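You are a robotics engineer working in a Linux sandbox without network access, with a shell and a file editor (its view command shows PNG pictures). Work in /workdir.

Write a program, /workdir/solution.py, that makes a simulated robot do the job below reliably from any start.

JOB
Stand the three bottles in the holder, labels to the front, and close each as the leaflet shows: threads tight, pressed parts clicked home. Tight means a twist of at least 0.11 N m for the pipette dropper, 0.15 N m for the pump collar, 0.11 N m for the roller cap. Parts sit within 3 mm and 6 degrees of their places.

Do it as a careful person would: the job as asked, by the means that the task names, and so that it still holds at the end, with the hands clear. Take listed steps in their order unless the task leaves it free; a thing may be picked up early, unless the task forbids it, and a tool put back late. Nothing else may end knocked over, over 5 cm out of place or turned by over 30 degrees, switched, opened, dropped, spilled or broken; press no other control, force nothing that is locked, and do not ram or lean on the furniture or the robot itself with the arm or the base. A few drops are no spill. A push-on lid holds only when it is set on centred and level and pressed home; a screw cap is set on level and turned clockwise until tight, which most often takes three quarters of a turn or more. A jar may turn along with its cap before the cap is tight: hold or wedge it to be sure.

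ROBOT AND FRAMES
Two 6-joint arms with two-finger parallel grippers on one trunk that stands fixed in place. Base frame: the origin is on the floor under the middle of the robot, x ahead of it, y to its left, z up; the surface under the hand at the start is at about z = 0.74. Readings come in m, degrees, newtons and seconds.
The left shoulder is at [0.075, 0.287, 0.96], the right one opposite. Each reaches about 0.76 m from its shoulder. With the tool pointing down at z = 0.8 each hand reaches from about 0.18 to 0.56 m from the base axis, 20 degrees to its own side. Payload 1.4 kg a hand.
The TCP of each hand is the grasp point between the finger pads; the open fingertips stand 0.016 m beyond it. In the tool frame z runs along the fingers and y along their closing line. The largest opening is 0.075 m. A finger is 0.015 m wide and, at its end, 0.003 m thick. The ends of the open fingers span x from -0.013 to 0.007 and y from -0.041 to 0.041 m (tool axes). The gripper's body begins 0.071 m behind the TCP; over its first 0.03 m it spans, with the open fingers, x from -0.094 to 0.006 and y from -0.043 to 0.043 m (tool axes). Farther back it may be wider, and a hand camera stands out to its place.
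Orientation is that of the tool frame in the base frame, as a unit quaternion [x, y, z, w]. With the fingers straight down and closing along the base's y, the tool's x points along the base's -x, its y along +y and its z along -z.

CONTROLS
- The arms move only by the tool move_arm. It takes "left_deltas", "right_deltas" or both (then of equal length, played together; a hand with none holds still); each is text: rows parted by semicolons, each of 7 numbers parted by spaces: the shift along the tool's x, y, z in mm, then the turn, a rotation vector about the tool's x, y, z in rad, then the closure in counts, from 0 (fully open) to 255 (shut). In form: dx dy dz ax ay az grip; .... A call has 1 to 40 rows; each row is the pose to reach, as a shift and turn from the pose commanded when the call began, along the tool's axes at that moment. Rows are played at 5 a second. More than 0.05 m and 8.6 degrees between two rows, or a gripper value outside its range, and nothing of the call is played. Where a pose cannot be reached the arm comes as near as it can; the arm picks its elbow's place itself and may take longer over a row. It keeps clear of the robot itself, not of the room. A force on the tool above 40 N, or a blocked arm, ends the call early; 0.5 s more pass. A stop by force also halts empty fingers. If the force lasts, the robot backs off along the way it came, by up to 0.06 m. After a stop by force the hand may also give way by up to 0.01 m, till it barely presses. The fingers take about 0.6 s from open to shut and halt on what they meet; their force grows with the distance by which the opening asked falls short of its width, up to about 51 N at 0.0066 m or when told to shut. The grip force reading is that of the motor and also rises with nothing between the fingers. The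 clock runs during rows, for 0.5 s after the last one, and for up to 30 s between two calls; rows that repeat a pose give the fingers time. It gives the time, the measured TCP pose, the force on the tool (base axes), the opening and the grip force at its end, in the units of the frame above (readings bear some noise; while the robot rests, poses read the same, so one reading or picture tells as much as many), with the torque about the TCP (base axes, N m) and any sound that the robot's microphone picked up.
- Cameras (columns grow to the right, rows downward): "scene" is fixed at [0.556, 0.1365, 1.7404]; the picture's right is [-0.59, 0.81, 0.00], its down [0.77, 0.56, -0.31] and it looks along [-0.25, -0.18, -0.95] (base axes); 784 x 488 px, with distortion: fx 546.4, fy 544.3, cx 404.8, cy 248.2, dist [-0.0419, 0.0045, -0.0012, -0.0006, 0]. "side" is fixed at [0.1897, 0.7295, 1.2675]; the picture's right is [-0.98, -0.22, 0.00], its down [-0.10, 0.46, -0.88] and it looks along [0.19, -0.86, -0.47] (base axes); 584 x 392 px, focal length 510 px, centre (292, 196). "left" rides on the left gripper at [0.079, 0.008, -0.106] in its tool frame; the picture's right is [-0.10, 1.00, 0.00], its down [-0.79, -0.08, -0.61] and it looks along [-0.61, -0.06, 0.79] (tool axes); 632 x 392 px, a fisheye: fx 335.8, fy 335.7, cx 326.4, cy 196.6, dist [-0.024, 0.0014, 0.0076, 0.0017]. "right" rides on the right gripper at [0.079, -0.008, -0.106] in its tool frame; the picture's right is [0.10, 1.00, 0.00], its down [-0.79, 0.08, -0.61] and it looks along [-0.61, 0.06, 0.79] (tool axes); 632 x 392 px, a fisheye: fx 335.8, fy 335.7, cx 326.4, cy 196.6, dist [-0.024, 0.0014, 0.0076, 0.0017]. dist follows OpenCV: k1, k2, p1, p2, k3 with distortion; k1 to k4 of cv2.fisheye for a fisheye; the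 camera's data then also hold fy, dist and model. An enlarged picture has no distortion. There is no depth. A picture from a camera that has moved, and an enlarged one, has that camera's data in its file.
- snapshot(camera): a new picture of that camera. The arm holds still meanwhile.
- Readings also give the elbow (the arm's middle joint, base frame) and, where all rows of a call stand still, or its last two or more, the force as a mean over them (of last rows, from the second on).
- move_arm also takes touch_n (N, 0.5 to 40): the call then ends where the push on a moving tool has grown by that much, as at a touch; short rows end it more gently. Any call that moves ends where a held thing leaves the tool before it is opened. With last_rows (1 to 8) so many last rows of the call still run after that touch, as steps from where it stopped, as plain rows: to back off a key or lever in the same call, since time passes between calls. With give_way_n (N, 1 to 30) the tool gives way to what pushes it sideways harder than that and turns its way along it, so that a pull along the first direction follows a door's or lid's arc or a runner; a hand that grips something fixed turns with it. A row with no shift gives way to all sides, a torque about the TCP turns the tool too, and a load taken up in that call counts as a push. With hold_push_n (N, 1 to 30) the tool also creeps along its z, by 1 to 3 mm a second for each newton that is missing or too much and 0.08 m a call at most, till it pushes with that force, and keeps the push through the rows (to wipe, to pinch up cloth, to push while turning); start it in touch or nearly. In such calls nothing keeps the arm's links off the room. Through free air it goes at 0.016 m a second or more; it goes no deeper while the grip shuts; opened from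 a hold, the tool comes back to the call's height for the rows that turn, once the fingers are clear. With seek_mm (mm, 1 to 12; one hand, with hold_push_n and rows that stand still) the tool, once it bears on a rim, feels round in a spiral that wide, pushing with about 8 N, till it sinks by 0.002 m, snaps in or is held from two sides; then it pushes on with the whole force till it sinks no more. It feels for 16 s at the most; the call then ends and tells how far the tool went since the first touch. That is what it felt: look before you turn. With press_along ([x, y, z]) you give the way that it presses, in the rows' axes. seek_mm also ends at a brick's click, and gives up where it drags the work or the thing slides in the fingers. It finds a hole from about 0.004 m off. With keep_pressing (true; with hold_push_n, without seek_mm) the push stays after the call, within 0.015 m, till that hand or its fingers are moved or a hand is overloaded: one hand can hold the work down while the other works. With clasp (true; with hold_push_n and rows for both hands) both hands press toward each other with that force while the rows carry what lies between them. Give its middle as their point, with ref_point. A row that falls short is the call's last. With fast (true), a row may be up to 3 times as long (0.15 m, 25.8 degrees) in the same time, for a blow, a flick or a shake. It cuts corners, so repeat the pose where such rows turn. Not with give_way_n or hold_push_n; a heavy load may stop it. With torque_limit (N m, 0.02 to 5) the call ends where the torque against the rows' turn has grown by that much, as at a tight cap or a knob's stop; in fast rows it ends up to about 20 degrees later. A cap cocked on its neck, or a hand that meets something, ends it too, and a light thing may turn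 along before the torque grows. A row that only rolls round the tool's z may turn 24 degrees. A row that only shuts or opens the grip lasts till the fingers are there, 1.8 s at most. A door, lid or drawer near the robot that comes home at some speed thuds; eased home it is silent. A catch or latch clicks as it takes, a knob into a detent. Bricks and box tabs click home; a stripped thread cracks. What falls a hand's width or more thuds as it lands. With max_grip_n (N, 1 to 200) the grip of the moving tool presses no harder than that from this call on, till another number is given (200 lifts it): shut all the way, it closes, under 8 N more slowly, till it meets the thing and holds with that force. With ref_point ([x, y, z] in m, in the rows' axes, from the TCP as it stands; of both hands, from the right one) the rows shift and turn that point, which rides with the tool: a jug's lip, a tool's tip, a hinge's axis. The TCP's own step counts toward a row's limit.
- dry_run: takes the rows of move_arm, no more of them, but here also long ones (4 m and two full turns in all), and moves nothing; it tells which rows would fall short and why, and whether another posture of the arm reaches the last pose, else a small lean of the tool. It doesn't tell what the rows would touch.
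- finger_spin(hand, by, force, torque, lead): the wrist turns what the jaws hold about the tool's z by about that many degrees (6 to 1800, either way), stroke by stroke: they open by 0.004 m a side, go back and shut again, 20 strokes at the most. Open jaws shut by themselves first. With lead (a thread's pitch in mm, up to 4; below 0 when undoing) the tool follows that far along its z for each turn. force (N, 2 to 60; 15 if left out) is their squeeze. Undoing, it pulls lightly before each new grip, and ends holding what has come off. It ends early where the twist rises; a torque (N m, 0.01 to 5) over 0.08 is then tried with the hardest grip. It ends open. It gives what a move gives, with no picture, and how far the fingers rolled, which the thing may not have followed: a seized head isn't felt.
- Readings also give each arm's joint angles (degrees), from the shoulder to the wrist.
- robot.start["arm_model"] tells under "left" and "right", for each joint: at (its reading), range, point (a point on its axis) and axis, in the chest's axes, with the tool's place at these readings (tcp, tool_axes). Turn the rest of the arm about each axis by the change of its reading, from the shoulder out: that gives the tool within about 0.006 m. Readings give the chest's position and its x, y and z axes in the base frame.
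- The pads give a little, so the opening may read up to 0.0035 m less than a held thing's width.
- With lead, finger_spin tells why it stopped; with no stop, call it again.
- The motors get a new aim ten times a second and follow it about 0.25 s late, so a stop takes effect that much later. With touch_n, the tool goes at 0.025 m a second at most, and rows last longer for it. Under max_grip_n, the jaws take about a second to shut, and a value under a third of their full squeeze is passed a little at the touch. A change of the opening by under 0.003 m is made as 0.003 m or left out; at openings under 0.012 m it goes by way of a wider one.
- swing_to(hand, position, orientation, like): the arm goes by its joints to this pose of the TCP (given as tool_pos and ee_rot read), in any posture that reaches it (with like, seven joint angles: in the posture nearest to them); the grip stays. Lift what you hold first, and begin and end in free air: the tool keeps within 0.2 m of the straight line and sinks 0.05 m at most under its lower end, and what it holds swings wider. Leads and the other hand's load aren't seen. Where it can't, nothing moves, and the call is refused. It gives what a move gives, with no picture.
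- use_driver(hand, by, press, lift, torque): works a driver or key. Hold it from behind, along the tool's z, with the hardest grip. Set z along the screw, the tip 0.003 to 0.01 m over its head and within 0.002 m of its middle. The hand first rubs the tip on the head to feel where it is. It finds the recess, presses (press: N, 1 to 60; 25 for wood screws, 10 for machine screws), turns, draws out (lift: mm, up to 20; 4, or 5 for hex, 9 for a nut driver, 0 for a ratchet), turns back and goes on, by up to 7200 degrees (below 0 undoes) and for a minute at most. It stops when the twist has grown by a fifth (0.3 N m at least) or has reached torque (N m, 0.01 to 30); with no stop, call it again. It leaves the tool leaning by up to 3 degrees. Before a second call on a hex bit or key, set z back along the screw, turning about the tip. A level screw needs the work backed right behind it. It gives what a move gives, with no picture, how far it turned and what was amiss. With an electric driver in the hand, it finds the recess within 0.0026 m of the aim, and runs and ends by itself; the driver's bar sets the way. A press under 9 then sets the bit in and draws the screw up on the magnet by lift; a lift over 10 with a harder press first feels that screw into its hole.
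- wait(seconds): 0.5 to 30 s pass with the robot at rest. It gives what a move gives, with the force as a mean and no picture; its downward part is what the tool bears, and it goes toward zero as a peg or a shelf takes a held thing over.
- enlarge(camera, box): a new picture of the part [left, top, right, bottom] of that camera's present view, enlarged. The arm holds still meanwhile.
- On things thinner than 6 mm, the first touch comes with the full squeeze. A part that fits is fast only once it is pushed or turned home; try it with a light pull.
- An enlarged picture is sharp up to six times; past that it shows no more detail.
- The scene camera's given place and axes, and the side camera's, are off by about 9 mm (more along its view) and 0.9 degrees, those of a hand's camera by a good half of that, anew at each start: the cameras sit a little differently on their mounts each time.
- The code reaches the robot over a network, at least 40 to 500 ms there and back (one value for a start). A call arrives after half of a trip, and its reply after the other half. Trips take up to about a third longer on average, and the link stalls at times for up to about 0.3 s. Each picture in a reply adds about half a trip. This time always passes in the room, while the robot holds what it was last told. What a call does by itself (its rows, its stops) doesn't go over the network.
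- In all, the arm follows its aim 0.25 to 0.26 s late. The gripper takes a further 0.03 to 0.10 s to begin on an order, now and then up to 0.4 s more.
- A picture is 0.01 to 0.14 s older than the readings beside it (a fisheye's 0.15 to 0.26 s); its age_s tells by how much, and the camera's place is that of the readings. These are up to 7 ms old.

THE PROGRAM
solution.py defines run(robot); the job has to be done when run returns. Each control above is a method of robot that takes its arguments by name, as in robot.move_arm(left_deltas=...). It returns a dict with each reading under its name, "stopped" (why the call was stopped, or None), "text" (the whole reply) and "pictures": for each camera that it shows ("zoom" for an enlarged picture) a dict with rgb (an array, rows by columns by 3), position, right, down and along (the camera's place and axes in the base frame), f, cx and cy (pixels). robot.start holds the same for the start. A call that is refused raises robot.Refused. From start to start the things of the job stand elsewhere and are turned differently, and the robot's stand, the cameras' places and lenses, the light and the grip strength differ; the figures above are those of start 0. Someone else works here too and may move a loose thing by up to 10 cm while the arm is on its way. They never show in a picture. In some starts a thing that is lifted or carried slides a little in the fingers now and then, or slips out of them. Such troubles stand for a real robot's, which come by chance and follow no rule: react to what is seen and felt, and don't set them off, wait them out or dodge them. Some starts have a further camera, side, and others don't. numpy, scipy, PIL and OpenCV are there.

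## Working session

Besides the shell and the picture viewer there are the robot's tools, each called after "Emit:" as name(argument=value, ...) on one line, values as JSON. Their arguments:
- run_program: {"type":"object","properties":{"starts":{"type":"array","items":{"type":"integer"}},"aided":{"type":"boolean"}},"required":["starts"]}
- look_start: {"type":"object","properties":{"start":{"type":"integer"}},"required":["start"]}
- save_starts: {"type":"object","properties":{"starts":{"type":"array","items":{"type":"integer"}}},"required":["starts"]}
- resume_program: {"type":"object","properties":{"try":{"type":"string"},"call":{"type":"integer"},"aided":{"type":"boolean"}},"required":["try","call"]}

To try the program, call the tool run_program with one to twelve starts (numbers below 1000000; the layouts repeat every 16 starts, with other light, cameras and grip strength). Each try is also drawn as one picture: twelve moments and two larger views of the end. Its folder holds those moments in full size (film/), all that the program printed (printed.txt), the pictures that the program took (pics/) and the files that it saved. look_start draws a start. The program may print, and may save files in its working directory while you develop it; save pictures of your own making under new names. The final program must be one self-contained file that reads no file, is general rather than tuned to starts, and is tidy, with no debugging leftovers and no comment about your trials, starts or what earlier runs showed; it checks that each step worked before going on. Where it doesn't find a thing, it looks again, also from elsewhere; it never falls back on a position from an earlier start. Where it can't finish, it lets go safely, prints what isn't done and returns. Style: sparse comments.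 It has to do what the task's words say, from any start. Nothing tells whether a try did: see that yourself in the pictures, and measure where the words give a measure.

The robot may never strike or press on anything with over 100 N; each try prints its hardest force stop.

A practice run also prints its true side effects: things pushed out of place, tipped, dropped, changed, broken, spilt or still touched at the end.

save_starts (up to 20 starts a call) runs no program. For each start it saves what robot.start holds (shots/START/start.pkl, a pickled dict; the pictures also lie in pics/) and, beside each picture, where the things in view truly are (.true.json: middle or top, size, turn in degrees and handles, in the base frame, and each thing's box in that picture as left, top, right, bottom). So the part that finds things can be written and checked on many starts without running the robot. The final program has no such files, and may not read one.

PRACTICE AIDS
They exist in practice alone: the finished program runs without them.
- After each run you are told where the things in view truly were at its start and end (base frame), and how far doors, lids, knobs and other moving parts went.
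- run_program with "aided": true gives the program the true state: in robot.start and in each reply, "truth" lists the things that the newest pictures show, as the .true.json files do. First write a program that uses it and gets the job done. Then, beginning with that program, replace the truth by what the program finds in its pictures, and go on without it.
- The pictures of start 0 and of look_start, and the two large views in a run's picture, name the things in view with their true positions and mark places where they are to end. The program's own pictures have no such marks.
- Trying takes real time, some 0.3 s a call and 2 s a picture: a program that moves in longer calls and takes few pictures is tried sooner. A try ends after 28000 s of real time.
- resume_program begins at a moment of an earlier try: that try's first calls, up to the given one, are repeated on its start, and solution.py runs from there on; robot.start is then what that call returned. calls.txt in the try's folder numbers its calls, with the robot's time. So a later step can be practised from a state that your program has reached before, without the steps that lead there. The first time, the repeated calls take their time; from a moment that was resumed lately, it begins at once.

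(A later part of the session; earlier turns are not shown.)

```bash
cd /workdir && cat src/g_plan.py src/h_cell.py
```

```text
# ---------------------------------------------------------------- planning

SPINS = np.arange(36) * 10 * DEG
LEANS = np.array([-24, -17, -9, 0, 8, 15, 22, 28, 34, 40, 46]) * DEG

# The hand as boxes (x from, x to, y from, y to, z from, z to), with y to either side; a finger's y counts from its pad.
FINGER_BOXES = np.array([[-9, 6, 0, 3.5, 11, TIP], [-14, 6, 0, 4.5, 6, 11], [-23, 6, 0, 6.5, -4, 6],
                         [-32, 6, 0, 9, -14, -4], [-48, 7, 0, 16, -30, -14], [-70, 8, 0, 26, -55, -30]], float)
BODY_BOXES = np.array([[-100, 12, 0, 62, -135, -52], [-92, 4, 0, 48, -240, -135],
                       [60, 112, 0, 30, -142, -90], [0, 70, 0, 22, -150, -105]], float)
CORNERS = np.array([[x, y, z] for x in (0, 1) for y in (2, 3) for z in (4, 5)])


def hand_boxes(opening):
    return np.vstack([FINGER_BOXES + np.array([0, 0, 1, 1, 0, 0]) * opening / 2, BODY_BOXES])


def hand_corners(T, opening):
    corners = hand_boxes(opening)[:, CORNERS]
    return apply(T, np.concatenate([corners, corners * [1, -1, 1]], 1))


class Room:
    """What a hand has to keep clear of: the things, the table, and the leaflet that leans back behind the things."""

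    def __init__(self, things, without=()):
        resting = [t for t in things if t.known and not isinstance(t.parent.parent, Joints)]
        self.points = np.vstack([t.points() for t in resting if t not in without] + [np.zeros((1, 3))])
        self.backs = np.array([[*t.centre()[:2], apply(t.pose(), t.hull)[:, 0].max()] for t in resting] + [[0, 0, 0]])
        self.least_back = min([back for t, back in zip(resting, self.backs[:, 2]) if t.name in FIXTURES] + [700])

    def leaflet_gap(self, P):
        near = np.linalg.norm(self.backs[:, :2] - P[0, :2], axis=1) < 150
        foot = self.backs[near, 2].max(initial=self.least_back) + 25
        return (foot + 0.36 * (P[:, 2] - TABLE) - P[:, 0]).min()

    def clearance(self, T, opening):
        """The least gap round the hand, and the height of its body over the table."""
        boxes, corners = hand_boxes(opening), hand_corners(T, opening)
        P = apply(inv(T), self.points[self.points[:, 2] > corners[..., 2].min() - 9])
        P[:, 1] = np.abs(P[:, 1])
        P = P[(P[:, 1] < 72) & (np.abs(P[:, 0] - 6) < 116) & (P[:, 2] < 26), None]
        outside = np.maximum(boxes[:, ::2] - P, P - boxes[:, 1::2])
        gaps = np.linalg.norm(np.maximum(outside, 0), axis=2) + np.minimum(outside.max(2), 0)
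        tips, body = corners[:4, :, 2].min() - TABLE, corners[4:, :, 2].min() - TABLE
        return min(gaps.min(initial=20), tips + 2, body - 9, self.leaflet_gap(corners.reshape(-1, 3))), body


class Grasp:
    """An arm's hold on a part, with the hand's spin about the upright and its lean."""

    def __init__(self, arm, part, hold, spin, lean):
        self.arm, self.part, self.hold, self.spin, self.lean = arm, part, hold, spin, lean

    def tool(self, turn=0.0):
        return self.hold.tool(self.part.pose(), self.spin + turn, self.lean)

    def pad(self):
        return self.hold.pad(self.part.pose())


def strain(arm, T):
    """What it costs the arm to take a pose; without end if it can't."""
    q = arm.solve(T)
    room = -1 if q is None else arm.chain.room(q) / DEG
    if room < 0.5:
        return np.inf
    near_end = 0.1 * max(0, 13 - room) + 6 * max(0, 3.5 - room)
    stretch = np.interp(q[2] / DEG, [-62, -44, -30], [3.5, 0.5, 0])
    return near_end + stretch + 0.25 * q[5] ** 2 + 0.3 * q[4] ** 2


def posture_cost(arm, room, T, opening, lift):
    cost = strain(arm, T)
    if np.isfinite(cost):
        cost = max(cost, strain(arm, raised(T, lift)))
    if np.isfinite(cost):
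        gap, body = room.clearance(T, opening)
        cost += np.inf if gap < -3 else 0.06 * max(0, 9 - gap) ** 2 + 8 * max(0, 1.5 - gap)
        cost += 0.0008 * max(0, 60 - body) ** 2
    return cost


def lean_cost(lean):
    return ((lean - 12 * DEG) / (17 * DEG)) ** 2


def spin_costs(arm, room, T, hold, lean, lift, spins=SPINS):
    return np.array([posture_cost(arm, room, hold.tool(T, spin, lean), hold.opening, lift) for spin in spins])


def seating_costs(arm, room, seat, hold, in_hand, turns):
    """What it costs to bring a part to its seat at each turn about its axis, and at what height it is let go.
    Held from the side, it may go in part way only."""
    highest = max(seat.rest, seat.entry - np.clip(0.6 * seat.entry, 4, 26))
    rises = np.linspace(seat.rest, highest, 2 + int((highest - seat.rest) / 15)) if hold.side else np.zeros(1)
    costs = np.array([[posture_cost(arm, room, seat.pose(rise, turn) @ inv(in_hand), hold.opening, seat.clear + 22 - rise)
                       + 0.08 * rise for turn in turns] for rise in rises])
    return costs.min(0), rises[costs.argmin(0)]


def seat_turns(seat, hold):
    return SPINS if not seat.keyed else SPINS[::9] if hold.side else SPINS[:1]


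def lift_for(part):
    return 14 + (max(0, part.parent.top() - part.bottom()) if isinstance(part.parent, Thing) else 0)


def rested(part, hold, spot, turn=0.0):
    """The part's pose when it is put down level, the way up that it is held, with its hold over the spot."""
    T = part.pose()
    R = rot_z(bearing(T[:3, 2])) @ rot([0, np.pi / 2, 0]) if hold.side else rot_z(bearing(T[:3, 0]))
    if hold.side:
        R = R @ rot_z(bearing((R.T @ T[:3, :3])[:, 0]))
    T = pose(R=rot_z(turn) @ R)
    return shifted(T, spot - [*hold.pad(T)[:2], apply(T, part.hull)[:, 2].min()])


def free_turns(room, part, hold, spot):
    others = cKDTree(room.points)
    return np.array([others.query(apply(rested(part, hold, spot, a), part.skin[::5]))[0].min() > 9 for a in SPINS])


def plan_carry(cell, part, without=(), aside=False):
    """The cost, the grasp to take a part with, and where to put it down if it doesn't go straight to its seat."""
    room, seat, T, lift = cell.room(part, *without), cell.seats[part.name], part.pose(), lift_for(part)
    ways = [(arm, hold, lean) for arm in cell.arms for hold in part.holds() for lean in LEANS if hold.side or lean > -0.2]
    here, there = np.full((2, len(ways), len(SPINS)), np.inf)
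    for i, (arm, hold, lean) in enumerate(ways):
        usable = [0, 18] if hold.side else slice(None)
        extra = (hold.cost + lean_cost(lean) * (0.3 if hold.side else 1)) / 2
        here[i, usable] = spin_costs(arm, room, T, hold, lean, lift, SPINS[usable]) + extra
        for s in usable if hold.side else [0]:
            in_hand = inv(hold.tool(T, SPINS[s], lean)) @ T
            if hold.side:
                there[i, s] = seating_costs(arm, room, seat, hold, in_hand, seat_turns(seat, hold))[0].min() + extra
            else:
                costs = seating_costs(arm, room, seat, hold, in_hand, SPINS)[0] + extra
                there[i] = costs if seat.keyed else costs.min()
    direct = here + there + (np.inf if aside else 0)
    best = direct.min(), direct.argmin(), None
    dbg('PLAN direct', part.name, best[0], 'here', here.min(), 'there', there.min())  #D
    relay = best[0] > 4 + here.min() + there.min() and (part.name != "pump" or not stands(T))
    for spot in cell.spots(part, not aside) if relay else ():
        free = {hold: free_turns(room, part, hold, spot) for hold in part.holds()}
        middle = np.full(here.shape, np.inf)
        for i, (arm, hold, lean) in enumerate(ways):
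            if free[hold].any() and np.isfinite(min(here[i].min(), there[i].min())):
                middle[i] = spin_costs(arm, room, rested(part, hold, spot), hold, lean, 14) + lean_cost(lean) / 2
        allowed = np.array([np.where(free[hold], 0, np.inf) for _, hold, _ in ways])
        for k in range(len(SPINS)):
            first, second = (ends + np.roll(middle, -k, 1) for ends in (here + allowed[:, k, None], there))
            cost = first.min() + second.min() + 4
            if cost < best[0]:
                best = cost, first.argmin(), (spot, SPINS[k])
    cost, (way, s), via = best[0], divmod(best[1], len(SPINS)), best[2]
    arm, hold, lean = ways[way]
    dbg('PLAN', part.name, cost, arm.side, 'h', hold.height, 'lean', lean / DEG, 'spin', SPINS[s] / DEG, 'via', via)  #D
    return cost, Grasp(arm, part, hold, SPINS[s], lean), via and rested(part, hold, *via)


def plan_leg(cell, part):
    """The next carry on a part's way to its seat. That may be to set aside a neighbour that is in the way."""
    cost, *leg = plan_carry(cell, part)
    mine = cKDTree(part.points())
    for other in cell.things.values():
        gap = mine.query(other.points())[0].min() if other.loose() and other is not part else np.inf
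        leans_on = gap < 3.5 and not stands(other.pose()) and other.centre()[2] > part.centre()[2]
        if leans_on or (gap < 20 and cost > 14 and plan_carry(cell, part, [other])[0] < cost - 10):
            price, *aside = plan_carry(cell, other, aside=True)
            if price < cost + 25 * leans_on:
                return aside
    if not np.isfinite(cost):
        raise Failed("no arm can take the %s to its place" % part.name)
    return leg


def plan_strokes(cell, part, most):
    """A grasp from above, and the sweep that turns the part farthest from there at little strain, up to most."""
    room, hold, best = cell.room(part), HOLDS[part.name][0], (np.inf,)
    for arm in cell.arms:
        for lean in LEANS[LEANS >= 0]:
            costs = spin_costs(arm, room, part.pose(), hold, lean, 30)
            for n in range(4, 1 + round(most / SPINS[1])) if most else [0]:
                cost = np.max([np.roll(costs, k) for k in range(n + 1)], 0) + lean_cost(lean) + 40 / (n + 1)
                if cost.min() < best[0]:
                    best = cost.min(), Grasp(arm, part, hold, SPINS[cost.argmin()], lean), n * SPINS[1]
    if len(best) == 1:
        raise Failed("no arm can fasten the %s" % part.name)
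    dbg('STROKES', part.name, best[0], best[1].arm.side, np.array([best[1].lean, best[1].spin, best[2]]) / DEG)  #D
    return best[1:]
# ---------------------------------------------------------------- the cell

class Cell:
    """The robot and what is known of the things before it."""

    def __init__(self, robot):
        self.robot = robot
        self.belief = Belief()
        self.arms = [Arm(self, side, robot.start) for side in ("left", "right")]
        self.things = {name: Thing(self.belief, name) for name in SHAPES}
        self.seats = {name: seat_of(self.things, name) for name in HOLDS}
        self.holder = self.things["holder"]
        self.clicked = False

    def call(self, name, **arguments):
        try:
            reply = getattr(self.robot, name)(**arguments)
        except self.robot.Refused as refusal:
            raise Failed("%s was refused: %s" % (name, refusal))
        if reply.get("clock") is not None:
            for arm in self.arms:
                arm.note(reply)
        heard = reply["text"].partition("heard")[2]
        self.clicked |= "snap" in heard or "click" in heard
        return reply

    def known(self):
        return [thing for thing in self.things.values() if thing.known]

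    def trays(self):
        return [thing for thing in self.known() if "tray" in thing.name]

    def room(self, *without):
        return Room(self.things.values(), without)

    def in_tray(self, point, margin=0.0):
        return any((np.abs(apply(inv(t.pose()), point)[:2]) < TRAY_HALF - margin).all() for t in self.trays())

    def spots(self, part, own):
        """Roomy places in the trays to put a part down at, those near its seat first."""
        others, seat = cKDTree(self.room(*[part] * own).points[:, :2]), self.seats[part.name].pose()[:3, 3]
        spots = [np.r_[part.centre()[:2], part.bottom()]] if own and part.loose() else []
        for tray in self.trays():
            grid = apply(tray.pose(), [[x, y, 0] for x in range(-48, 49, 16) for y in range(-72, 73, 16)])
            worth = np.minimum(others.query(grid[:, :2])[0], 42) - np.linalg.norm(grid - seat, axis=1) / 30
            for _ in range(3):
                spots.append(grid[worth.argmax()])
                worth[np.linalg.norm(grid - spots[-1], axis=1) < 45] = -np.inf
        return spots

    # Seeing

    def blockers(self, arm, but=None):
        back = inv(arm.camera.pose())
        things = [(t.solid, back @ t.pose()) for t in self.known() if t is not but]
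        return things + [(Fingers(arm.width, 0.6), inv(arm.camera.local))]

    def sight(self, view, arm, thing, slips=()):
        return Sighting(view, arm.camera, thing, thing.solid, self.blockers(arm, thing), slips)

    def slip(self, arm, thing):
        """How a thing may have moved unseen."""
        if thing is arm.held:
            in_hand = np.diag(np.array([4, 0.3, 4, 2 * DEG, 9 * DEG, 2 * DEG]) ** 2)
            return about(thing.local, np.array([0, 0, TIP - 3]), in_hand) + doubt(0, 0, 0, 7)
        if thing.name in FIXTURES:
            return doubt(1, 0, 0, 0.5) if thing is self.holder else doubt(3, 0, 0, 1.5)
        if thing.loose():
            cov = doubt(4, 1.5, 5, 8)
        else:
            cov = doubt(0.4, 0, 0.4, 1) if thing.home else doubt(0.5, 2.5, 1.5, 1)
        return about(thing.pose(), thing.centre(), cov)

    def see(self, view, arm, thing, least=0.45):
        best = self.sight(view, arm, thing)
        if best.support < least + 0.15 or best.surprise > 3.5:
            slips = [(thing, self.slip(arm, thing))] + [(arm.joints, Joints.JOLT)] * (thing is not arm.held)
            moved = self.sight(view, arm, thing, slips)
            if moved.support > best.support + (0.08 if best.surprise < 3.5 else -0.02):
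                best = moved
        if best.support >= least:
            best.learn()
        else: dbg('  NOT SEEN', thing.name, *getattr(best, 'note', ())[2:])  #D
        return best.support >= least

    def look(self, arm, point, span, *things):
        view = arm.picture(point, span)
        return [self.see(view, arm, thing) for thing in things]

    def look_at_fingers(self, arm):
        if not arm.knows_fingers:
            view = arm.picture(apply(arm.tool.pose(), [0, 0, -15]), 200)
            sighting = Sighting(view, arm.camera, arm.tool, Fingers(arm.width))
            arm.knows_fingers = sighting.support > 0.6
            if arm.knows_fingers:
                sighting.learn()

    # Going about

    def hand_points(self, arm, q):
        T = arm.tool_at(q)
        held = [apply(T @ arm.held.local, arm.held.hull)] if arm.held else []
        return np.vstack([hand_corners(T, arm.opening).reshape(-1, 3), *held])

    def lifted(self, arm, q, level, straight=True):
        """The posture raised until all of the hand is above the level: straight up where the arm reaches."""
        rise = level - self.hand_points(arm, q)[:, 2].min()
        higher = arm.solve(raised(arm.tool_at(q), rise)) if straight and rise > 0 else None
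        if higher is not None and arm.chain.room(higher) > 0:
            return higher
        for _ in range(60):
            if self.hand_points(arm, q)[:, 2].min() >= level:
                break
            q = q - DEG * SHOULDER_ONLY
        return q

    def off_leaflet(self, arm, q, room):
        gap = room.leaflet_gap(self.hand_points(arm, q))
        nearer = arm.solve(shifted(arm.tool_at(q), [gap, 0, 0])) if gap < 0 else None
        return q if nearer is None or arm.chain.room(nearer) < 0 else nearer

    def travel(self, arm, goal, opening=None):
        """Goes up, across above all things, and down to the goal."""
        room = self.room()
        level = max([t.top() for t in self.known() if t is not arm.held] + [TABLE + 87]) + 14
        start, end = self.lifted(arm, arm.q, level), self.lifted(arm, goal, level)
        across = [self.off_leaflet(arm, self.lifted(arm, q, level - 2, False), room) for q in arm.steps(start, end, 34)]
        up, down = arm.steps(arm.q, start, 24), arm.steps(end, goal, 20)
        aims = arm.led(up + across + down + [goal])
        arm.play(aims, [arm.opening] * len(up) + [opening or arm.opening] * (len(aims) - len(up)))

    def park(self, arm):
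        q = np.array([np.sign(arm.chain.base[1]) * 32, 0, 8, -98, 0, 0]) * DEG
        if np.abs(arm.q - q).max() > 4 * DEG:
            self.travel(arm, q)

    def make_way(self, arm):
        self.park(self.arms[arm is self.arms[0]])
```

```bash
cd /workdir && cat src/j_hands.py
```

```text
# ---------------------------------------------------------------- handling

def check(cell, arm, part, span=1.0, *others):
    """Looks at a part that has to be there."""
    if not cell.look(arm, part.centre(), span * part.span, *others, part)[-1]:
        if part is not arm.held:
            part.lose()
        raise Failed("the %s isn't where it should be" % part.name)


def close_in(cell, grasp, slack=2.3):
    """Brings the open fingers round the part."""
    arm, part, hold = grasp.arm, grasp.part, grasp.hold
    seen = True
    for attempt in range(14):
        pad, leeway = apply(inv(grasp.tool()), grasp.pad()), 1 + 0.07 * attempt
        miss = apply(inv(arm.tool.pose()), grasp.pad()) - pad
        level = abs((apply(arm.tool.pose(), pad) - grasp.pad())[2]) < hold.play * leeway
        dbg(' close in', miss, (apply(arm.tool.pose(), pad) - grasp.pad())[2], 'seen' * bool(seen))  #D
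        there = level and np.abs(miss[:2]).max() < slack * leeway
        if there and seen:
            return
        if not there:
            if norm(miss) > 8:
                arm.follow(arm.line(grasp.tool(), 10))
            arm.settle(arm.nudged(pad, grasp.pad(), WRIST_AND_SHOULDER), WRIST if level else WRIST_AND_SHOULDER)
        seen = there or norm(miss) > 8
        if seen:
            check(cell, arm, part)
    raise Failed("the fingers don't get round the %s" % grasp.part.name)


def grip(grasp):
    arm, hold = grasp.arm, grasp.hold
    arm.play([arm.aim_for(arm.q)] * 3, [0] * 3, max_grip_n=hold.squeeze)
    dbg(' gripped', arm.width)  #D
    if abs(arm.width + 1 - hold.width) > 3.5:
        raise Failed("the fingers missed the %s" % grasp.part.name)


def let_go(arm, opening):
    arm.play([arm.aim_for(arm.q)] * 3, [arm.opening, opening, opening])


def reach_for(cell, grasp):
    """Takes the hand over the part, as wide open as there is room for, and goes down once it is in line."""
    arm, part, room = grasp.arm, grasp.part, cell.room(grasp.part)
    openings = grasp.hold.opening + np.array([0, 6, 12])
    gaps = np.array([room.clearance(grasp.tool(), opening)[0] for opening in openings])
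    opening = openings[gaps >= min(9, gaps[0])].max()
    cell.make_way(arm)
    for attempt in range(4):
        hover = cell.lifted(arm, arm.reach(grasp.tool()), part.top() + 16)
        if attempt:
            arm.follow(arm.steps(arm.q, hover, 8))
        else:
            cell.travel(arm, hover, opening)
        check(cell, arm, part, 1.5)
        dbg(' hover', apply(inv(arm.tool.pose()), grasp.pad()), 'opening', opening)  #D
        if abs(apply(inv(arm.tool.pose()), grasp.pad())[1]) < (opening - grasp.hold.width) / 2 - 4 + attempt / 2:
            break
    close_in(cell, grasp)


def take_hold(cell, grasp):
    arm, part, height = grasp.arm, grasp.part, grasp.hold.height + 3 * (not grasp.hold.side)
    reach_for(cell, grasp)
    grip(grasp)
    part.attach(arm.tool)
    arm.grasp = grasp
    part.loosen(about(np.eye(4), [0, 0, height], doubt(1.0, 0.5, 1.5 + 2 * grasp.hold.side, 1.5)))
    _, H, _ = cell.belief.relative(arm.tool, part)
    across = (part.local[:3, :3] @ adjoint(pose([0, 0, -height]))[:3] @ H)[1:2]
    cell.belief.assume(across, -apply(part.local, [0, 0, height])[1:2], [0.3])


def pick(cell, grasp):
    arm, part, lift = grasp.arm, grasp.part, lift_for(grasp.part)
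    take_hold(cell, grasp)
    arm.follow(arm.line(raised(arm.tool.pose(), lift), 10))
    check(cell, arm, part)


def carry_to(cell, arm, T):
    """Takes the held part to a pose and tells whether it is seen there; it may slide on the way."""
    part = arm.held
    cell.travel(arm, arm.reach(T @ inv(part.local)))
    part.loosen(cell.slip(arm, part) / 60)
    return cell.look(arm, part.centre(), part.span, part)[0]


def landing(arm, seat):
    """Where the held part would meet its base if only the shoulder moved, seen from the mouth."""
    lip = apply(arm.held.local, [0, 0, seat.lip])
    way = apply(arm.tool_at(arm.nudged(lip, seat.mouth(), [1])) - arm.tool_at(arm.q), lip)
    return apply(arm.tool.pose(), lip) + way - seat.mouth()


def line_up(cell, arm, seat, turn, aim):
    """Holds the part over its seat so that the shoulder alone can swing it in, to a point beside the mouth's middle."""
    part, joints = arm.held, ALL_BUT_ENDS if arm.grasp.hold.side else WRIST
    gap = max(14, seat.clear - seat.entry + 8)
    per_mm = SHOULDER_ONLY / norm((part.place() - arm.chain.base)[:2])
    blind, square = 0, False
    for attempt in range(6):
        if not square:
            arm.follow(arm.line(arm.tool_at(arm.reach(seat.pose(seat.entry, turn) @ inv(part.local)) - gap * per_mm), 8))
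        lacking = seat.entry + gap - seat.offset(part)[2]
        if lacking > 7 and joints == WRIST:
            arm.follow(arm.steps(arm.q, arm.q - (lacking + 3) * per_mm, 5))
        q = arm.nudged(apply(part.local, [0, 0, seat.lip]), seat.mouth() + aim, sorted({1, *joints}))
        arm.settle(q - gap * per_mm, joints)
        blind = 0 if look_at_mouth(cell, arm, seat) else blind + 1
        dbg(' line up', landing(arm, seat)[:2], 'aim', aim[:2], 'gap', seat.offset(part)[2] - seat.entry, 'tilt', rotvec(inv(seat.pose(0, turn)) @ part.pose()) / DEG, TRUTH(part.name), TRUTH(seat.base.name))  #D
        if blind > 1 or (attempt and seat.offset(part)[2] < seat.entry - 2):
            raise Failed("the %s can't be lined up over its seat" % part.name)
        askew, leeway = rotvec(inv(seat.pose(0, turn)) @ part.pose()), 1 + 0.35 * attempt
        square = norm(askew[:2]) < 4.5 * DEG * leeway and abs(askew[2]) * seat.keyed < 1.4 * DEG * leeway
        if square and not blind and norm(landing(arm, seat) - aim) < seat.play * leeway:
            break


def look_at_mouth(cell, arm, seat):
    part = arm.held
    below = [seat.base] + [thing for thing in cell.known() if thing.parent is seat.base and seat.base is not cell.holder]
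    *bases, seen = cell.look(arm, (seat.mouth() + part.centre()) / 2, 1.3 * part.span, *below, part)
    return seen and any(bases)


def swing_in(arm, seat, depth):
    """Lowers the part by the shoulder while friction holds the other joints."""
    held = arm.aim_for(arm.q)
    lip = apply(arm.held.local, [0, 0, seat.lip])
    fall = arm.nudged(lip, seat.mouth() - depth * UP, [1])[1] - arm.q[1]
    ramp = np.linspace(LEAD[1], LEAD[1] + 0.2 * DEG + fall, 4 + int(abs(fall) / (0.8 * DEG)))
    arm.play([held + SHOULDER_ONLY * x for x in (*ramp, ramp[-1])])
    dbg(' swung in', seat.offset(arm.held), 'entry', seat.entry, arm.force, 'lag', (arm.aim - arm.q) / DEG)  #D


def rub(arm):
    """Rocks the wrist all ways while the part bears lightly on a bevel, so that it slides off it into the mouth."""
    middle = arm.aim_for(arm.q, 2) + SHOULDER_ONLY * LEAD[1]
    sizes = [3.0, 4.0, *np.linspace(4.5, 2, 9), 0, 0]
    arm.play([middle + size * FRICTION * [0, 0, 0, np.cos(2.6 * i), np.sin(2.6 * i), 0] for i, size in enumerate(sizes)],
             fast=True)
    arm.joints.forget(1.0, np.array([0, 1, 1, 0, 0, 1]))


def likeliest_mouth(misses):
    """Where the mouth is, from where it is seen, given the places at which the part came down on the rim."""
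    grid = np.array([[x, y, 0] for x in np.linspace(-3, 3, 31) for y in np.linspace(-3, 3, 31)])
    chance = np.exp(-0.5 * (grid ** 2).sum(1) / 0.9 ** 2)
    for miss in misses:
        chance *= 1 - 0.85 * np.exp(-0.5 * ((grid - miss)[:, :2] ** 2).sum(1) / 0.7 ** 2)
    return grid[chance.argmax()]


def choose_turn(cell, arm, seat, last=None):
    """The best turn of the held part about its axis at the seat, and the height at which it is let go."""
    turns = seat_turns(seat, arm.grasp.hold)
    costs, rises = seating_costs(arm, cell.room(arm.held), seat, arm.grasp.hold, arm.held.local, turns)
    if last:
        costs += 2 * np.abs(wrap(turns - last[0]))
    dbg(' turn', turns[costs.argmin()] / DEG, 'cost', costs.min(), 'rise', rises[costs.argmin()])  #D
    if not (last or np.isfinite(costs.min())):
        raise Failed("the %s can't go to its seat the way it is held" % arm.held.name)
    return (turns[costs.argmin()], rises[costs.argmin()]) if np.isfinite(costs.min()) else last


def set_in(cell, arm, seat):
    """Gets the held part into its seat. Where it lands on the rim, that tells how far off it is."""
    part, way = arm.held, choose_turn(cell, arm, seat)
    if not carry_to(cell, arm, seat.pose(seat.clear + 22, way[0])):
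        raise Failed("the %s isn't seen in the fingers" % part.name)
    if not cell.look(arm, seat.mouth(), 170, cell.holder, *[seat.base] * (seat.base is not cell.holder))[-1]:
        raise Failed("the %s isn't where it was" % seat.base.name)
    MARK('over ' + part.name)  #D
    cell.clicked, misses, swerve = False, [], np.zeros(3)
    for _ in range(8):
        turn, rise = way = choose_turn(cell, arm, seat, way)
        line_up(cell, arm, seat, turn, likeliest_mouth(misses) - swerve)
        expected = landing(arm, seat)
        swing_in(arm, seat, min(max(7, seat.entry - seat.caught + 4), seat.entry - rise + 1))
        if seat.offset(part)[2] > seat.caught - 1 and not cell.clicked:
            rub(arm)
            dbg(' rubbed', seat.offset(part))  #D
        look_at_mouth(cell, arm, seat)
        dbg(' seen', seat.offset(part), TRUTH(part.name), TRUTH(seat.base.name))  #D
        if cell.clicked or (seat.offset(part)[2] < seat.caught and norm(seat.offset(part)[:2]) < 3):
            return sink(arm, seat, turn, max(rise, seat.rest))
        seat.assume_height(part, seat.entry - 0.3, 0.6)
        landed = seat.pose()[:3, :3] @ (seat.offset(part) * [1, 1, 0])
        swerve += 0.5 * bool(misses) * (np.clip(landed - expected, -2, 2) - swerve)
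        misses.append(landed)
        dbg(' resting', landed[:2], 'expected', expected[:2], 'size %.2f%%' % (100 * part.size.share))  #D
    raise Failed("the %s doesn't go in" % part.name)


def sink(arm, seat, turn, rise):
    """Lowers the part along the seat's axis, a stretch at a time, until it is near a height."""
    part = arm.held
    while seat.offset(part)[2] > rise + 12:
        before = seat.offset(part)[2]
        arm.follow(arm.line(seat.pose(max(rise + 3, before - 20), turn) @ inv(part.local), 5))
        if seat.offset(part)[2] > before - 5:
            rub(arm)
        dbg(' sink', seat.offset(part), arm.force)  #D
        if seat.offset(part)[2] > before - 3:
            raise Failed("the %s sticks on its way in" % part.name)
    bear_down(arm, seat.offset(part)[2] - rise, 3.5 * (rise <= seat.rest), 2)
    if rise <= seat.rest and seat.offset(part)[2] > rise + 2.5:
        rub(arm)
    dbg(' down', seat.offset(part), arm.force, TRUTH(part.name), TRUTH(seat.base.name))  #D


def bear_down(arm, way, force, rows):
    """Goes straight down by some way and then pushes."""
    path = arm.line(raised(arm.tool.pose(), -max(way, 0.1)), 5)
    goal = path[-1]
    aims = arm.led(path) if way > 4 or not force else []
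    arm.play(aims + [arm.aim_for(goal, force)] * rows)
    return goal


def press(cell, arm, seat):
    """Gives the held part short pushes, each firmer than the last, until there is a click."""
    goal = bear_down(arm, seat.offset(arm.held)[2], 8, 2)
    with suppress(Failed):
        for force in (18, 25, 31, 37, 42, 47, 51):
            if cell.clicked:
                break
            arm.play([arm.aim_for(goal, f) for f in (14, force, force, 12, 6)], fast=True)
            dbg(' press', force, arm.force, arm.tool.place() - arm.tool_at(goal)[:3, 3], cell.clicked)  #D
        arm.play([arm.aim_for(goal)] * 2)
    arm.held.fastened = cell.clicked
    if seat.offset(arm.held)[2] > seat.entry:
        raise Failed("the %s came out again" % arm.held.name)


def release(cell, arm, parent):
    grasp, part = arm.grasp, arm.held
    part.attach(parent)
    arm.grasp = None
    let_go(arm, grasp.hold.opening)
    return part


def withdraw(cell, arm, part):
    arm.follow(arm.steps(arm.q, cell.lifted(arm, arm.q, part.top() + 10), 10))
    if in_sight(arm, part):
        check(cell, arm, part, 1.3, *[part.parent] * isinstance(part.parent, Thing))
    dbg(' left', part.name, part.local[:3, 3], rotvec(part.local) / DEG, TRUTH(part.name))  #D


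def in_sight(arm, part):
    x, y, z = apply(inv(arm.camera.pose()), part.centre())
    return abs(y) < 0.62 * z and abs(x) < 1.2 * z


def leave_in(cell, arm, seat):
    side = arm.grasp.hold.side
    part = release(cell, arm, seat.base)
    if side:
        part.put(seat.base, seat.local @ pose([0, 0, seat.rest], rot_z(bearing(part.local[:3, 0]))), doubt(0.7, 2.5, 1.5, 2))
    part.loosen(doubt(0.5, 1.0, 1.0, 1.0))
    withdraw(cell, arm, part)


def put_down(cell, arm, T):
    """Puts the held part down at a pose on a tray or the table."""
    part = arm.held
    carry_to(cell, arm, raised(T, 25))
    T = raised(T, (TRAY_FLOOR if cell.in_tray(T[:3, 3]) else TABLE) - apply(T, part.hull)[:, 2].min())
    arm.follow(arm.line(raised(T, 6) @ inv(part.local), 8))
    bear_down(arm, part.place()[2] - T[2, 3] + 1, 3, 3)
    release(cell, arm, cell.belief.room)
    part.loosen(cell.slip(arm, part) / 4)
    withdraw(cell, arm, part)


def turn_by(arm, part, angle):
    """Turns the gripped closure clockwise along its thread with a light push, and reads the twist that this takes."""
    start, axis = arm.tool.pose(), part.place()
    angles = np.linspace(0, angle, int(abs(angle) / (13 * DEG)) + 2)[1:]
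    path = [arm.reach(raised(turned(start, -a * UP, axis), -a * THREAD)) for a in angles]
    aims = arm.led(path, 3)
    arm.play(aims + aims[-1:], fast=True)
    dbg('  turn %.0f' % (rotvec(arm.tool.pose() @ inv(start))[2] / DEG), 'dz %.1f' % (arm.tool.place()[2] - start[2, 3]), arm.force, arm.torque, arm.width, TRUTH(part.name))  #D
    return arm.torque[2]


def screw(cell, part, seat):
    """Screws a closure down stroke by stroke. The grip is so light that it slips before the thread can strip."""
    grasp, sweep = plan_strokes(cell, part, np.pi)
    arm, tight = grasp.arm, SCREWED[part.name]
    reach_for(cell, grasp)
    free, bias = np.inf, np.zeros(6)
    for _ in range(int(7 * np.pi / sweep)):
        grip(grasp)
        pieces = 1 if seat.offset(part)[2] > 1.3 + sweep * THREAD else int(sweep / (55 * DEG)) + 1
        for piece in range(pieces):
            torque = turn_by(arm, part, sweep / pieces)
            free, done = min(free, torque), sweep * (piece + 1) / pieces
            if torque - free > 0.09:
                break
        for _ in range(5):
            if 0.09 < torque - free < tight:
                torque = turn_by(arm, part, 4 * DEG)
        let_go(arm, grasp.hold.opening)
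        part.local = raised(part.local, -min(done * THREAD, max(0, seat.offset(part)[2])))
        part.loosen(doubt(0.3, 0.7, 0.7, 0))
        if torque - free >= tight:
            part.fastened = True
            break
        path = [arm.reach(grasp.tool(-a)) for a in np.linspace(done, 0, int(done / (20 * DEG)) + 2)[1:]]
        arm.play([aim + bias for aim in arm.led(path + path[-1:] * 2)], fast=True)
        bias -= 0.7 * (arm.q - path[-1])
        check(cell, arm, part, 1.3, part.parent)
        dbg(' height', seat.offset(part), TRUTH(part.name))  #D
        close_in(cell, grasp, 4.0)
    withdraw(cell, arm, part)
```

```bash
cd /workdir && cat src/i_find.py src/k_job.py
```

```text
# ---------------------------------------------------------------- finding

# Colours as ranges of the logarithms of red over green, blue over green, and brightness over white.
PAINTS = {
    "light": ([-0.22, -0.3, -0.6], [0.22, 0.16, 2]),
    "grey": ([-0.2, -0.2, -1.25], [0.2, 0.2, 2]),
    "black": ([-0.3, -0.4, -9], [0.4, 0.3, -0.7]),
    "brown": ([0.35, -9, -9], [9, -0.17, -0.1]),
    "green": ([-9, -9, -9], [0.0, -0.22, 2]),
    "blue": ([-9, 0.45, -9], [0.1, 9, 2]),
    "sky": ([-9, 0.16, -9], [-0.14, 0.56, 2]),
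    "gold": ([0.08, -9, -0.9], [0.42, -0.4, 2]),
}


def patch(x, y, z, half_x, half_y):
    return Box([x - half_x, y - half_y, z], [x + half_x, y + half_y, z]).skin()[::2]


def core(name, low=-99, high=99):
    P = SHAPES[name].skin() * [0.75, 0.75, 1]
    return P[(P[:, 2] >= low) & (P[:, 2] <= high)]


# The colours that tell each thing, with points that show them; the first one leads the search.
COLOURS = {
    "rack": [("sky", patch(0, 0, RACK_TOP, 22, 12))],
    "white tray": [("light", patch(0, 0, 0, 75, 100))],
    "holder": [(paint, patch(k * POCKET_PITCH, 0, 24.5, 4, 4)) for paint, k in (("green", 0), ("brown", -1), ("blue", 1))],
    "brown bottle": [("brown", core("brown bottle", 55))],
    "green bottle": [("green", core("green bottle", 55))],
    "blue bottle": [("blue", core("blue bottle", 55))],
    "dropper": [("gold", core("dropper", 55, 69)), ("black", core("dropper", 78))],
    "cap": [("black", core("cap"))],
    "collar": [("grey", core("collar"))],
    "button": [("black", core("button"))],
    "ball": [("light", core("ball"))],
    "wiper": [("light", core("wiper"))],
    "pump": [("light", core("pump", 0))],
    "cover": [("grey", core("cover"))],
}
# Things that neither colour nor size tells from other things; they need a closer fit.
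PLAIN = ("collar", "button", "ball", "wiper", "pump", "white tray", "grey tray")
TRAY_LOADS = {"white tray": (*BOTTLES, "cap", "cover"),
              "grey tray": ("rack", "dropper", "pump", "collar", "button", "ball", "wiper")}
# Places that the rack offers: its two holes, and its tray on either side.
ON_RACK = {
    "pump": [pose([x, 0, RACK_TOP]) for x in (-36, 36)],
    "dropper": [pose([x, 0, RACK_TOP - 53.2]) for x in (-36, 36)],
    "grey tray": [pose([0, y, 0]) for y in (-72, 72)],
}


def paint_map(view, paint):
    if paint not in view.maps:
        dullest = view.soft.min(2)
        white = np.median(view.soft[dullest >= np.percentile(dullest, 80)], 0)
        x = np.log((view.soft + 4) / (white + 4))
        tones = np.dstack([x[..., 0] - x[..., 1], x[..., 2] - x[..., 1], x.max(2)])
        low, high = PAINTS[paint]
        view.maps[paint] = np.clip(0.5 + np.minimum(tones - low, high - tones).min(2) / 0.16, 0, 1).astype(np.float32)
    return view.maps[paint]


def paint_share(view, paint, points):
    uv = view.project(points)
    return float(view.sample(paint_map(view, paint), uv).mean())


def colour_fit(view, name, T):
    return np.prod([min(1.0, paint_share(view, paint, apply(T, P)) / 0.55) for paint, P in COLOURS[name]])


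def rests(name, upright):
    """The poses in which a thing may rest on the level zero, at every turn that looks different."""
    solid = SHAPES[name]
    hull, radius = solid.hull(), bounds(solid)[1]
    if not upright:
        R = rot([0, {"wiper": 71, "pump": 82}.get(name, 90) * DEG, 0])
        lying = pose([0, 0, -(hull @ R[2]).min()], R)
        sweep, step = 2 * np.pi, min(20 * DEG, 4.5 / radius)
    else:
        lying = np.eye(4)
        sweep = 0.1 if isinstance(solid, Lathe) else np.pi / 2 if "bottle" in name else 2 * np.pi if name == "holder" else np.pi
        step = min(15 * DEG, 7.0 / radius)
    return [pose(R=rot_z(a)) @ lying for a in np.linspace(0, sweep, int(np.ceil(sweep / step)), endpoint=False)]


def likely_places(view, camera, name, poses, level, most=4):
    """Slides the thing's outline over the parts of the picture that have its colour; the best poses in the room."""
    solid, (paint, points) = SHAPES[name], COLOURS[name][0]
    key, radius, hull = points.mean(0), bounds(solid)[1], solid.hull()
    height = apply(poses[0], key)[2]
    pixel = (camera[2, 3] - level - height) / view.f * 1.1
    shrink = int(np.clip(round(radius / 45 / pixel), 1, 4))
    view, pixel = view.reduced(shrink), pixel * shrink
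    blur = max(3, int(np.ptp(points, axis=0)[:2].min() / pixel))
    fits = cv2.blur(paint_map(view, paint), (blur, blur)) > 0.35
    fits &= cv2.blur(view.edge_maps(1).max(0), (int(2 * radius / pixel),) * 2) > 0.2
    uv = np.argwhere(fits[::2, ::2])[:, ::-1] * 2
    places = view.on_level(camera, uv, level + height)
    near = np.linalg.norm(places - camera[:3, 3], axis=1) < 620
    tiles = (uv[near] // (110 if shrink < 3 else 55)) @ [1, 100]
    back, found = inv(camera), []
    for tile in np.unique(tiles):
        here = places[near][tiles == tile]
        for rest in poses:
            T = shifted(rest, here.mean(0) - apply(rest, key))
            score = view.match(solid, back @ T, (here - here.mean(0)) @ back[:3, :3].T, 1, most=60, whole=True)
            T = shifted(T, here[score.argmax()] - here.mean(0))
            found.append((score.max() * colour_fit(view, name, back @ T), T))
    best = []
    for score, T in sorted(found, key=lambda pair: -pair[0]):
        apart = [np.abs(apply(T, hull) - apply(B, hull)).max() for B in best]
        if score > 0.2 and len(best) < most and min(apart, default=np.inf) > 4 + radius / 4:
            best.append(T)
    return best


def suppose(cell, arm, thing, T):
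    """Takes the thing to be where a picture suggests; T rests on the middle level between table and tray."""
    centre, fixture = apply(T, thing.middle), thing.name in FIXTURES
    level = FIXTURES.get(thing.name, TRAY_FLOOR if cell.in_tray(centre) else TABLE + 1)
    T = raised(T, level - FIXTURES.get(thing.name, TABLE + 2))
    if fixture or (stands(T) and cell.in_tray(centre, 12)):
        cov = doubt(60, 0.2, 0.15, 5) if fixture else doubt(60, 0.4, 1.5, 8)
    else:
        cov = doubt(60, 2, 2, 8) if stands(T) else doubt(60, 5, 9, 7)
    thing.put(cell.belief.room, T, about(T, centre, cov))
    seen, H, _ = cell.belief.relative(arm.camera, thing)
    across = np.linalg.svd(apply(seen, thing.middle)[None])[2][1:]
    H = across @ seen[:3, :3] @ adjoint(pose(-thing.middle))[:3] @ H
    cell.belief.assume(H, np.zeros(2), [1 + thing.radius / 40] * 2)


def place_guess(cell, arm, thing, parent, T):
    if parent is None:
        suppose(cell, arm, thing, T)
    elif parent.name == "rack":
        thing.put(parent, T, doubt(1.2, 0.3, 1 * (thing.name not in FIXTURES), 0.3))
    else:
        thing.put(parent, T, doubt(0.7, 2.5, 1.5, 2))


def overlaps(cell, thing):
    P = apply(thing.pose(), thing.skin * [0.7, 0.7, 1])
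    others = [t for t in cell.known() if t is not thing and t is not thing.parent]
    return any(t.solid.inside(apply(inv(t.pose()), P)).mean() > 0.15 for t in others if thing.parent is cell.belief.room)


def guess_score(cell, arm, view, thing, parent, T):
    """How well the picture bears a guess out: all round the outline, and over enough of it. 0.56 is enough."""
    place_guess(cell, arm, thing, parent, T)
    sighting = None if overlaps(cell, thing) else cell.sight(view, arm, thing)
    if not sighting or not sighting.support:
        return 0.0
    fit, plain = sighting.fit, thing.name in PLAIN and parent is not cell.things["rack"]
    plain |= thing.name != "dropper" and not stands(T)
    whole = len(view.visible_edges(thing.solid, fit.T, [(parent.solid, fit.T @ inv(T))] if parent else (), 4.0, True)[0])
    score = min(fit.support, fit.weakest + (0.2 if plain else 0.3)) * min(1.0, fit.count / max(whole, 1) / 0.65)
    return score + 0.1 * (not plain)


def guesses_for(cell, arm, view, thing, upright):
    name, camera, guesses = thing.name, arm.camera.pose(), []
    rack, seat = cell.things["rack"], cell.seats.get(name)
    if upright and name in ON_RACK:
        guesses += [(rack, T) for T in ON_RACK[name] if rack.known]
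    else:
        level = FIXTURES.get(name, TABLE + 2)
        guesses += [(None, T) for T in likely_places(view, camera, name, rests(name, upright), level)]
    if upright and thing.last_seen is not None and seat and seat.base.known:
        if colour_fit(view, name, inv(camera) @ seat.pose(seat.rest)) > 0.4:
            guesses.append((seat.base, seat.local @ pose([0, 0, seat.rest / 2])))
    return guesses


def search(cell, arm, view, things, upright, least):
    """Looks for things in a wide picture. A part counts as found once a close picture bears it out."""
    guesses = [(guess_score(cell, arm, view, thing, *guess), thing.centre(), thing, *guess)
               for thing in things if not thing.known for guess in guesses_for(cell, arm, view, thing, upright)]
    guesses = sorted((g for g in guesses if g[0] > least - 0.15), key=lambda g: -g[0])
    if guesses: dbg(' guesses', upright, [(g[2].name, round(g[0], 2), np.round(g[1][:2]).tolist()) for g in guesses])  #D
    while guesses:
        _, centre, thing, *_ = guesses[0]
        rivals = [g[2:] for g in guesses if norm(g[1] - centre) < 14]
        close = view if thing.name in FIXTURES else arm.picture(centre, 1.15 * thing.span)
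        scores = [guess_score(cell, arm, close, *rival) for rival in rivals]
        dbg(' rivals', [(g[0].name, round(s, 2)) for g, s in zip(rivals, scores)])  #D
        if max(scores) > least:
            thing, *guess = rivals[int(np.argmax(scores))]
            place_guess(cell, arm, thing, *guess)
            cell.sight(close, arm, thing).learn()
            thing.known = True
            if thing.name in BOTTLES:
                thing.faces = {0, 1, 2, 3}
                read_label(cell, arm, close, thing)
            dbg(' FOUND', thing.name, thing.centre(), thing.pose()[:3, 2], TRUTH(thing.name))  #D
        guesses = [g for g in guesses if norm(g[1] - centre) >= 14 and not g[2].known]


def read_label(cell, arm, view, bottle):
    """Rules out the bottle's faces that show no print; once the label is placed, turns the bottle's axes to it."""
    area = np.array([[x, -17.6, z] for x in np.linspace(-10, 10, 21) for z in np.linspace(36, 52, 17)])
    seen, prints = inv(arm.camera.pose()) @ bottle.pose(), {}
    for face in sorted(bottle.faces):
        T = seen @ pose(R=rot_z(face * np.pi / 2))
        P = apply(T, area)
        shown = view.shows(view.project(P)) & ~view.hidden(P, cell.blockers(arm, bottle))
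        pixels = T[:3, 1] @ unit(P.mean(0)) * view.f / norm(P.mean(0))
        if pixels > 0.6 and shown.mean() > 0.7:
            slope = view.sample(view.slope, view.project(P[shown])).mean() - 1.2 * view.grain
            prints[face] = slope * np.sqrt(pixels) / np.linalg.norm(view.sample(view.soft, view.project(P[shown])).mean(0))
    dbg('  label', bottle.name, {k: round(float(v), 3) for k, v in prints.items()})  #D
    bottle.faces -= {face for face, amount in prints.items() if amount < 0.007}
    if prints and max(prints.values()) > 0.022:
        bottle.faces = {max(prints, key=prints.get)}
    if len(bottle.faces) == 1:
        bottle.rename_axes(rot_z(bottle.faces.pop() * np.pi / 2))
        bottle.faces = {0}
    bottle.faces = bottle.faces or {0, 1, 2, 3}


def lookout(cell, arm, target, turn=0.0, distance=380.0, slant=14 * DEG):
    """Takes the camera to a distance from the target, with the target slanted from the fingers' line."""
    options = []
    for lean in LEANS[3:8]:
        T = tool_pose([0, 0, 0], bearing(target - arm.chain.base) + turn, lean)
        T = shifted(T, target - apply(T, arm.mount[:3, 3] + distance * np.array([-np.sin(slant), 0, np.cos(slant)])))
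        options.append((posture_cost(arm, cell.room(), T, arm.opening, 0) + (lean / (15 * DEG)) ** 2, T))
    cost, T = min(options, key=lambda option: option[0])
    if cost < 20:
        cell.make_way(arm)
        cell.travel(arm, arm.reach(T), WIDEST)
        cell.look_at_fingers(arm)
    return cost < 20


def in_plain_view(cell, arm, view, thing):
    P = apply(inv(arm.camera.pose()), thing.points()[::7])
    return (view.shows(view.project(P), 12) & ~view.hidden(P, cell.blockers(arm, thing))).mean() > 0.85


def look_over(cell, arm, place, turn, wanted, least=0.56):
    """Checks what is known about a place, and looks for the wanted things there."""
    dbg('LOOK', arm.side, place, turn, [t.name for t in wanted if not t.known])  #D
    if not lookout(cell, arm, place, turn):
        return
    view = arm.picture(place, 380)
    for thing in cell.known():
        if thing.name in FIXTURES:
            cell.see(view, arm, thing)
        elif thing.loose() and norm(thing.centre() - place) < 140 and in_plain_view(cell, arm, view, thing):
            if not (cell.see(view, arm, thing, 0.4) or cell.look(arm, thing.centre(), 1.3 * thing.span, thing)[0]):
                thing.lose()
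    wanted = [t for t in cell.things.values() if not t.known and (t in wanted or t.last_seen is not None)]
    parts = [t for t in wanted if t.name not in FIXTURES]
    fixtures = [t for t in wanted if t.name in FIXTURES]
    for thing in fixtures:
        search(cell, arm, view, [thing], True, least)
    search(cell, arm, view, [t for t in parts if t.name == "dropper"], False, least)
    search(cell, arm, view, parts, True, least)
    if sum(not t.known for t in parts) <= 3:
        search(cell, arm, view, [t for t in parts if t.name != "dropper"], False, least)
    if any(t.known for t in parts):
        search(cell, arm, view, fixtures, True, least)


def table_places(near):
    places = [np.array([x, y, TABLE]) for x in (460, 300, 600) for y in range(-500, 501, 250)]
    return sorted(places, key=lambda place: norm(place - near))


def look_at_place(cell, place, turn, wanted, least=0.56):
    look_over(cell, cell.arms[int(place[1] < -20)], place, turn, wanted, least)


def survey(cell):
    """Each arm looks at the holder and then at the tray on its side."""
    for arm in cell.arms:
        cell.park(arm)
        cell.look_at_fingers(arm)
    for y in (-140, 0):
        if not cell.holder.known:
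            look_at_place(cell, np.array([460, y, TABLE]), 0, [cell.holder])
    find(cell, cell.holder)
    for arm, (name, load) in list(zip(cell.arms, TRAY_LOADS.items()))[::-1]:
        tray, parts = cell.things[name], [cell.things[part] for part in load]
        look_over(cell, arm, cell.holder.place(), 0, [])
        place = cell.holder.place() + [-20, np.sign(arm.chain.base[1]) * 260, 0]
        for turn in (0, 0, 0.8, -0.8):
            look_over(cell, arm, place, turn, [tray, *parts])
            seen = [thing.place()[:2] for thing in parts if thing.known]
            if len(seen) == len(parts) and tray.known:
                break
            if tray.known or seen:
                place = np.r_[tray.place()[:2] if tray.known else np.mean(seen, 0), TABLE]


def find(cell, thing):
    """Looks for a thing where it was last seen, from several sides, and then all over the table, less strictly."""
    homes = [t.place() for t in cell.trays() if thing.name in TRAY_LOADS[t.name]]
    near = thing.last_seen if thing.last_seen is not None else (homes + [np.array([460, 0, TABLE])])[0]
    views = [(near, turn, 0.56) for turn in (0, 0.9, -0.9)] + [(place, 0, 0.56) for place in table_places(near)[:5]]
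    views += [(near, turn, 0.48) for turn in (0.45, -0.45)] + [(place, 0.4, 0.5) for place in table_places(near)]
    for place, turn, least in views:
        if thing.known:
            return
        look_at_place(cell, place, turn, [thing], least)
    if not thing.known:
        raise Lost("the %s is nowhere to be seen" % thing.name)


def find_label(cell, bottle):
    for turn in (0, 1.2, -1.2, 0.6, -0.6, 1.9, -1.9):
        for arm in cell.arms[::1 if bottle.place()[1] > -20 else -1]:
            if len(bottle.faces) > 1 and lookout(cell, arm, bottle.centre(), turn, 240, 32 * DEG):
                view = arm.picture(bottle.centre(), 1.2 * bottle.span)
                if not cell.see(view, arm, bottle, 0.4):
                    bottle.lose()
                    raise Failed("the %s isn't where it was" % bottle.name)
                read_label(cell, arm, view, bottle)
                break
    if len(bottle.faces) > 1:
        raise Failed("the label of the %s can't be made out" % bottle.name)
# ---------------------------------------------------------------- the job

def advance(cell, part):
    """Does the next step that the part needs."""
    seat = cell.seats[part.name]
    if part.name in CLOSURES and not part.known and part.last_seen is None:
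        uncover(cell, part)
    for thing in (cell.holder, seat.base, part):
        find(cell, thing)
    if len(part.faces) > 1 and stands(part.pose()):
        find_label(cell, part)
    if not seat.has(part):
        grasp, spot = plan_leg(cell, part)
        pick(cell, grasp)
        MARK('held ' + grasp.part.name)  #D
        if spot is not None:
            return put_down(cell, grasp.arm, spot)
        set_in(cell, grasp.arm, seat)
        if part.name in PRESSED and not grasp.hold.side:
            press(cell, grasp.arm, seat)
        leave_in(cell, grasp.arm, seat)
    elif part.name in SCREWED:
        screw(cell, part, seat)
    else:
        grasp, _ = plan_strokes(cell, part, 0)
        cell.clicked = False
        take_hold(cell, grasp)
        if part.name in PRESSED:
            press(cell, grasp.arm, seat)
        else:
            bear_down(grasp.arm, seat.offset(part)[2], 6, 3)
        leave_in(cell, grasp.arm, seat)
    part.home = is_home(cell, part)
    if part.home:
        seat.assume_height(part, 0, 0.2)


def uncover(cell, part):
    """A part that hasn't shown yet may be under one that lies on its side; that one is set aside."""
    for other in cell.known():
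        if other.loose() and not stands(other.pose()):
            part.last_seen = np.r_[other.centre()[:2], TABLE]
            cost, grasp, spot = plan_carry(cell, other, aside=True)
            if np.isfinite(cost):
                pick(cell, grasp)
                return put_down(cell, grasp.arm, spot)


def is_home(cell, part):
    seat = cell.seats[part.name]
    needs_fastening = part.name in PRESSED or part.name in SCREWED
    return part.known and seat.has(part) and seat.offset(part)[2] < 3 and (part.fastened or not needs_fastening)


def recover(cell):
    """After a step that failed: puts down what a hand still holds, opens it and draws it up."""
    cell.call("wait", seconds=0.5)
    for arm in cell.arms:
        part = arm.held
        if part and abs(arm.width + 1 - arm.grasp.hold.width) < 5:
            seat = cell.seats[part.name]
            if norm(seat.offset(part)[:2]) < 4 and seat.offset(part)[2] < max(seat.caught, seat.entry - 2):
                leave_in(cell, arm, seat)
            else:
                put_down(cell, arm, safe_spot(cell, arm))
        elif part:
            arm.grasp = None
            part.lose()
        if arm.opening < arm.width + 1:
            let_go(arm, min(WIDEST, max(arm.width + 13, 30)))
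        arm.follow(arm.steps(arm.q, cell.lifted(arm, arm.q, TABLE + 140), 12))


def safe_spot(cell, arm):
    part, hold = arm.held, arm.grasp.hold
    room, options = cell.room(part), []
    for spot in cell.spots(part, False) + [np.r_[part.centre()[:2] - [90, 0], TABLE]]:
        for turn in SPINS[free_turns(room, part, hold, spot)][::2]:
            T = rested(part, hold, spot, turn)
            options.append((posture_cost(arm, room, T @ inv(part.local), hold.opening, 25), T))
    if not options:
        raise Failed("there is no room to put the %s down" % part.name)
    return min(options, key=lambda option: option[0])[1]


def attempt(cell, step, *arguments):
    """Runs a step; if it fails, gets the hands free and returns the trouble."""
    try:
        step(cell, *arguments)
    except Failed as trouble:
        dbg('TROUBLE', trouble)  #D
        for _ in range(3):
            with suppress(Failed):
                recover(cell)
                break
        return trouble


def comes_after(name):
    """The parts that have to be home before this one goes on."""
    if name in BOTTLES:
        return []
    bottle, order = CLOSURES[name][0], list(CLOSURES)
    return [bottle] + [other for other in order[:order.index(name)] if CLOSURES[other][0] == bottle]


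def work(cell, patience, troubles):
    """Keeps doing the next step of the first part that isn't home and can go on."""
    while True:
        ready = [name for name in patience if patience[name] > 0 and not cell.things[name].home
                 and all(cell.things[other].home for other in comes_after(name))]
        if not ready:
            return
        MARK(ready[0])  #D
        trouble = attempt(cell, advance, cell.things[ready[0]])
        patience[ready[0]] -= np.inf if isinstance(trouble, Lost) else 2 if trouble else 1
        if trouble:
            troubles[ready[0]] = trouble


def inspect(cell):
    """Looks once more at the bottles and what tops them, from a second side where the first leaves a doubt."""
    tops = {bottle: cell.things[name] for name, (bottle, *_) in CLOSURES.items() if cell.things[name].home}
    unsure = list(tops.values())
    for turn, arm in ((turn, arm) for turn in (0, 0.8, -0.8) for arm in cell.arms):
        if unsure and lookout(cell, arm, raised(cell.holder.pose(), 70)[:3, 3], turn, 260, 28 * DEG):
            cell.look(arm, cell.holder.place(), 260, cell.holder)
            unsure = [part for part in unsure if not (
                all(cell.look(arm, part.centre(), part.span + 60, part.parent, part)) and is_home(cell, part))]
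    for part in unsure:
        part.lose()


def run(robot):
    cell = Cell(robot)
    patience, troubles = dict.fromkeys([*BOTTLES, *CLOSURES], 18), {}
    attempt(cell, survey)
    work(cell, patience, troubles)
    attempt(cell, inspect)
    work(cell, patience, troubles)
    for arm in cell.arms:
        attempt(cell, Cell.park, arm)
    for name in patience:
        if not cell.things[name].home:
            print("Not done: the %s (%s)." % (name, troubles.get(name, "it didn't get home")))
```

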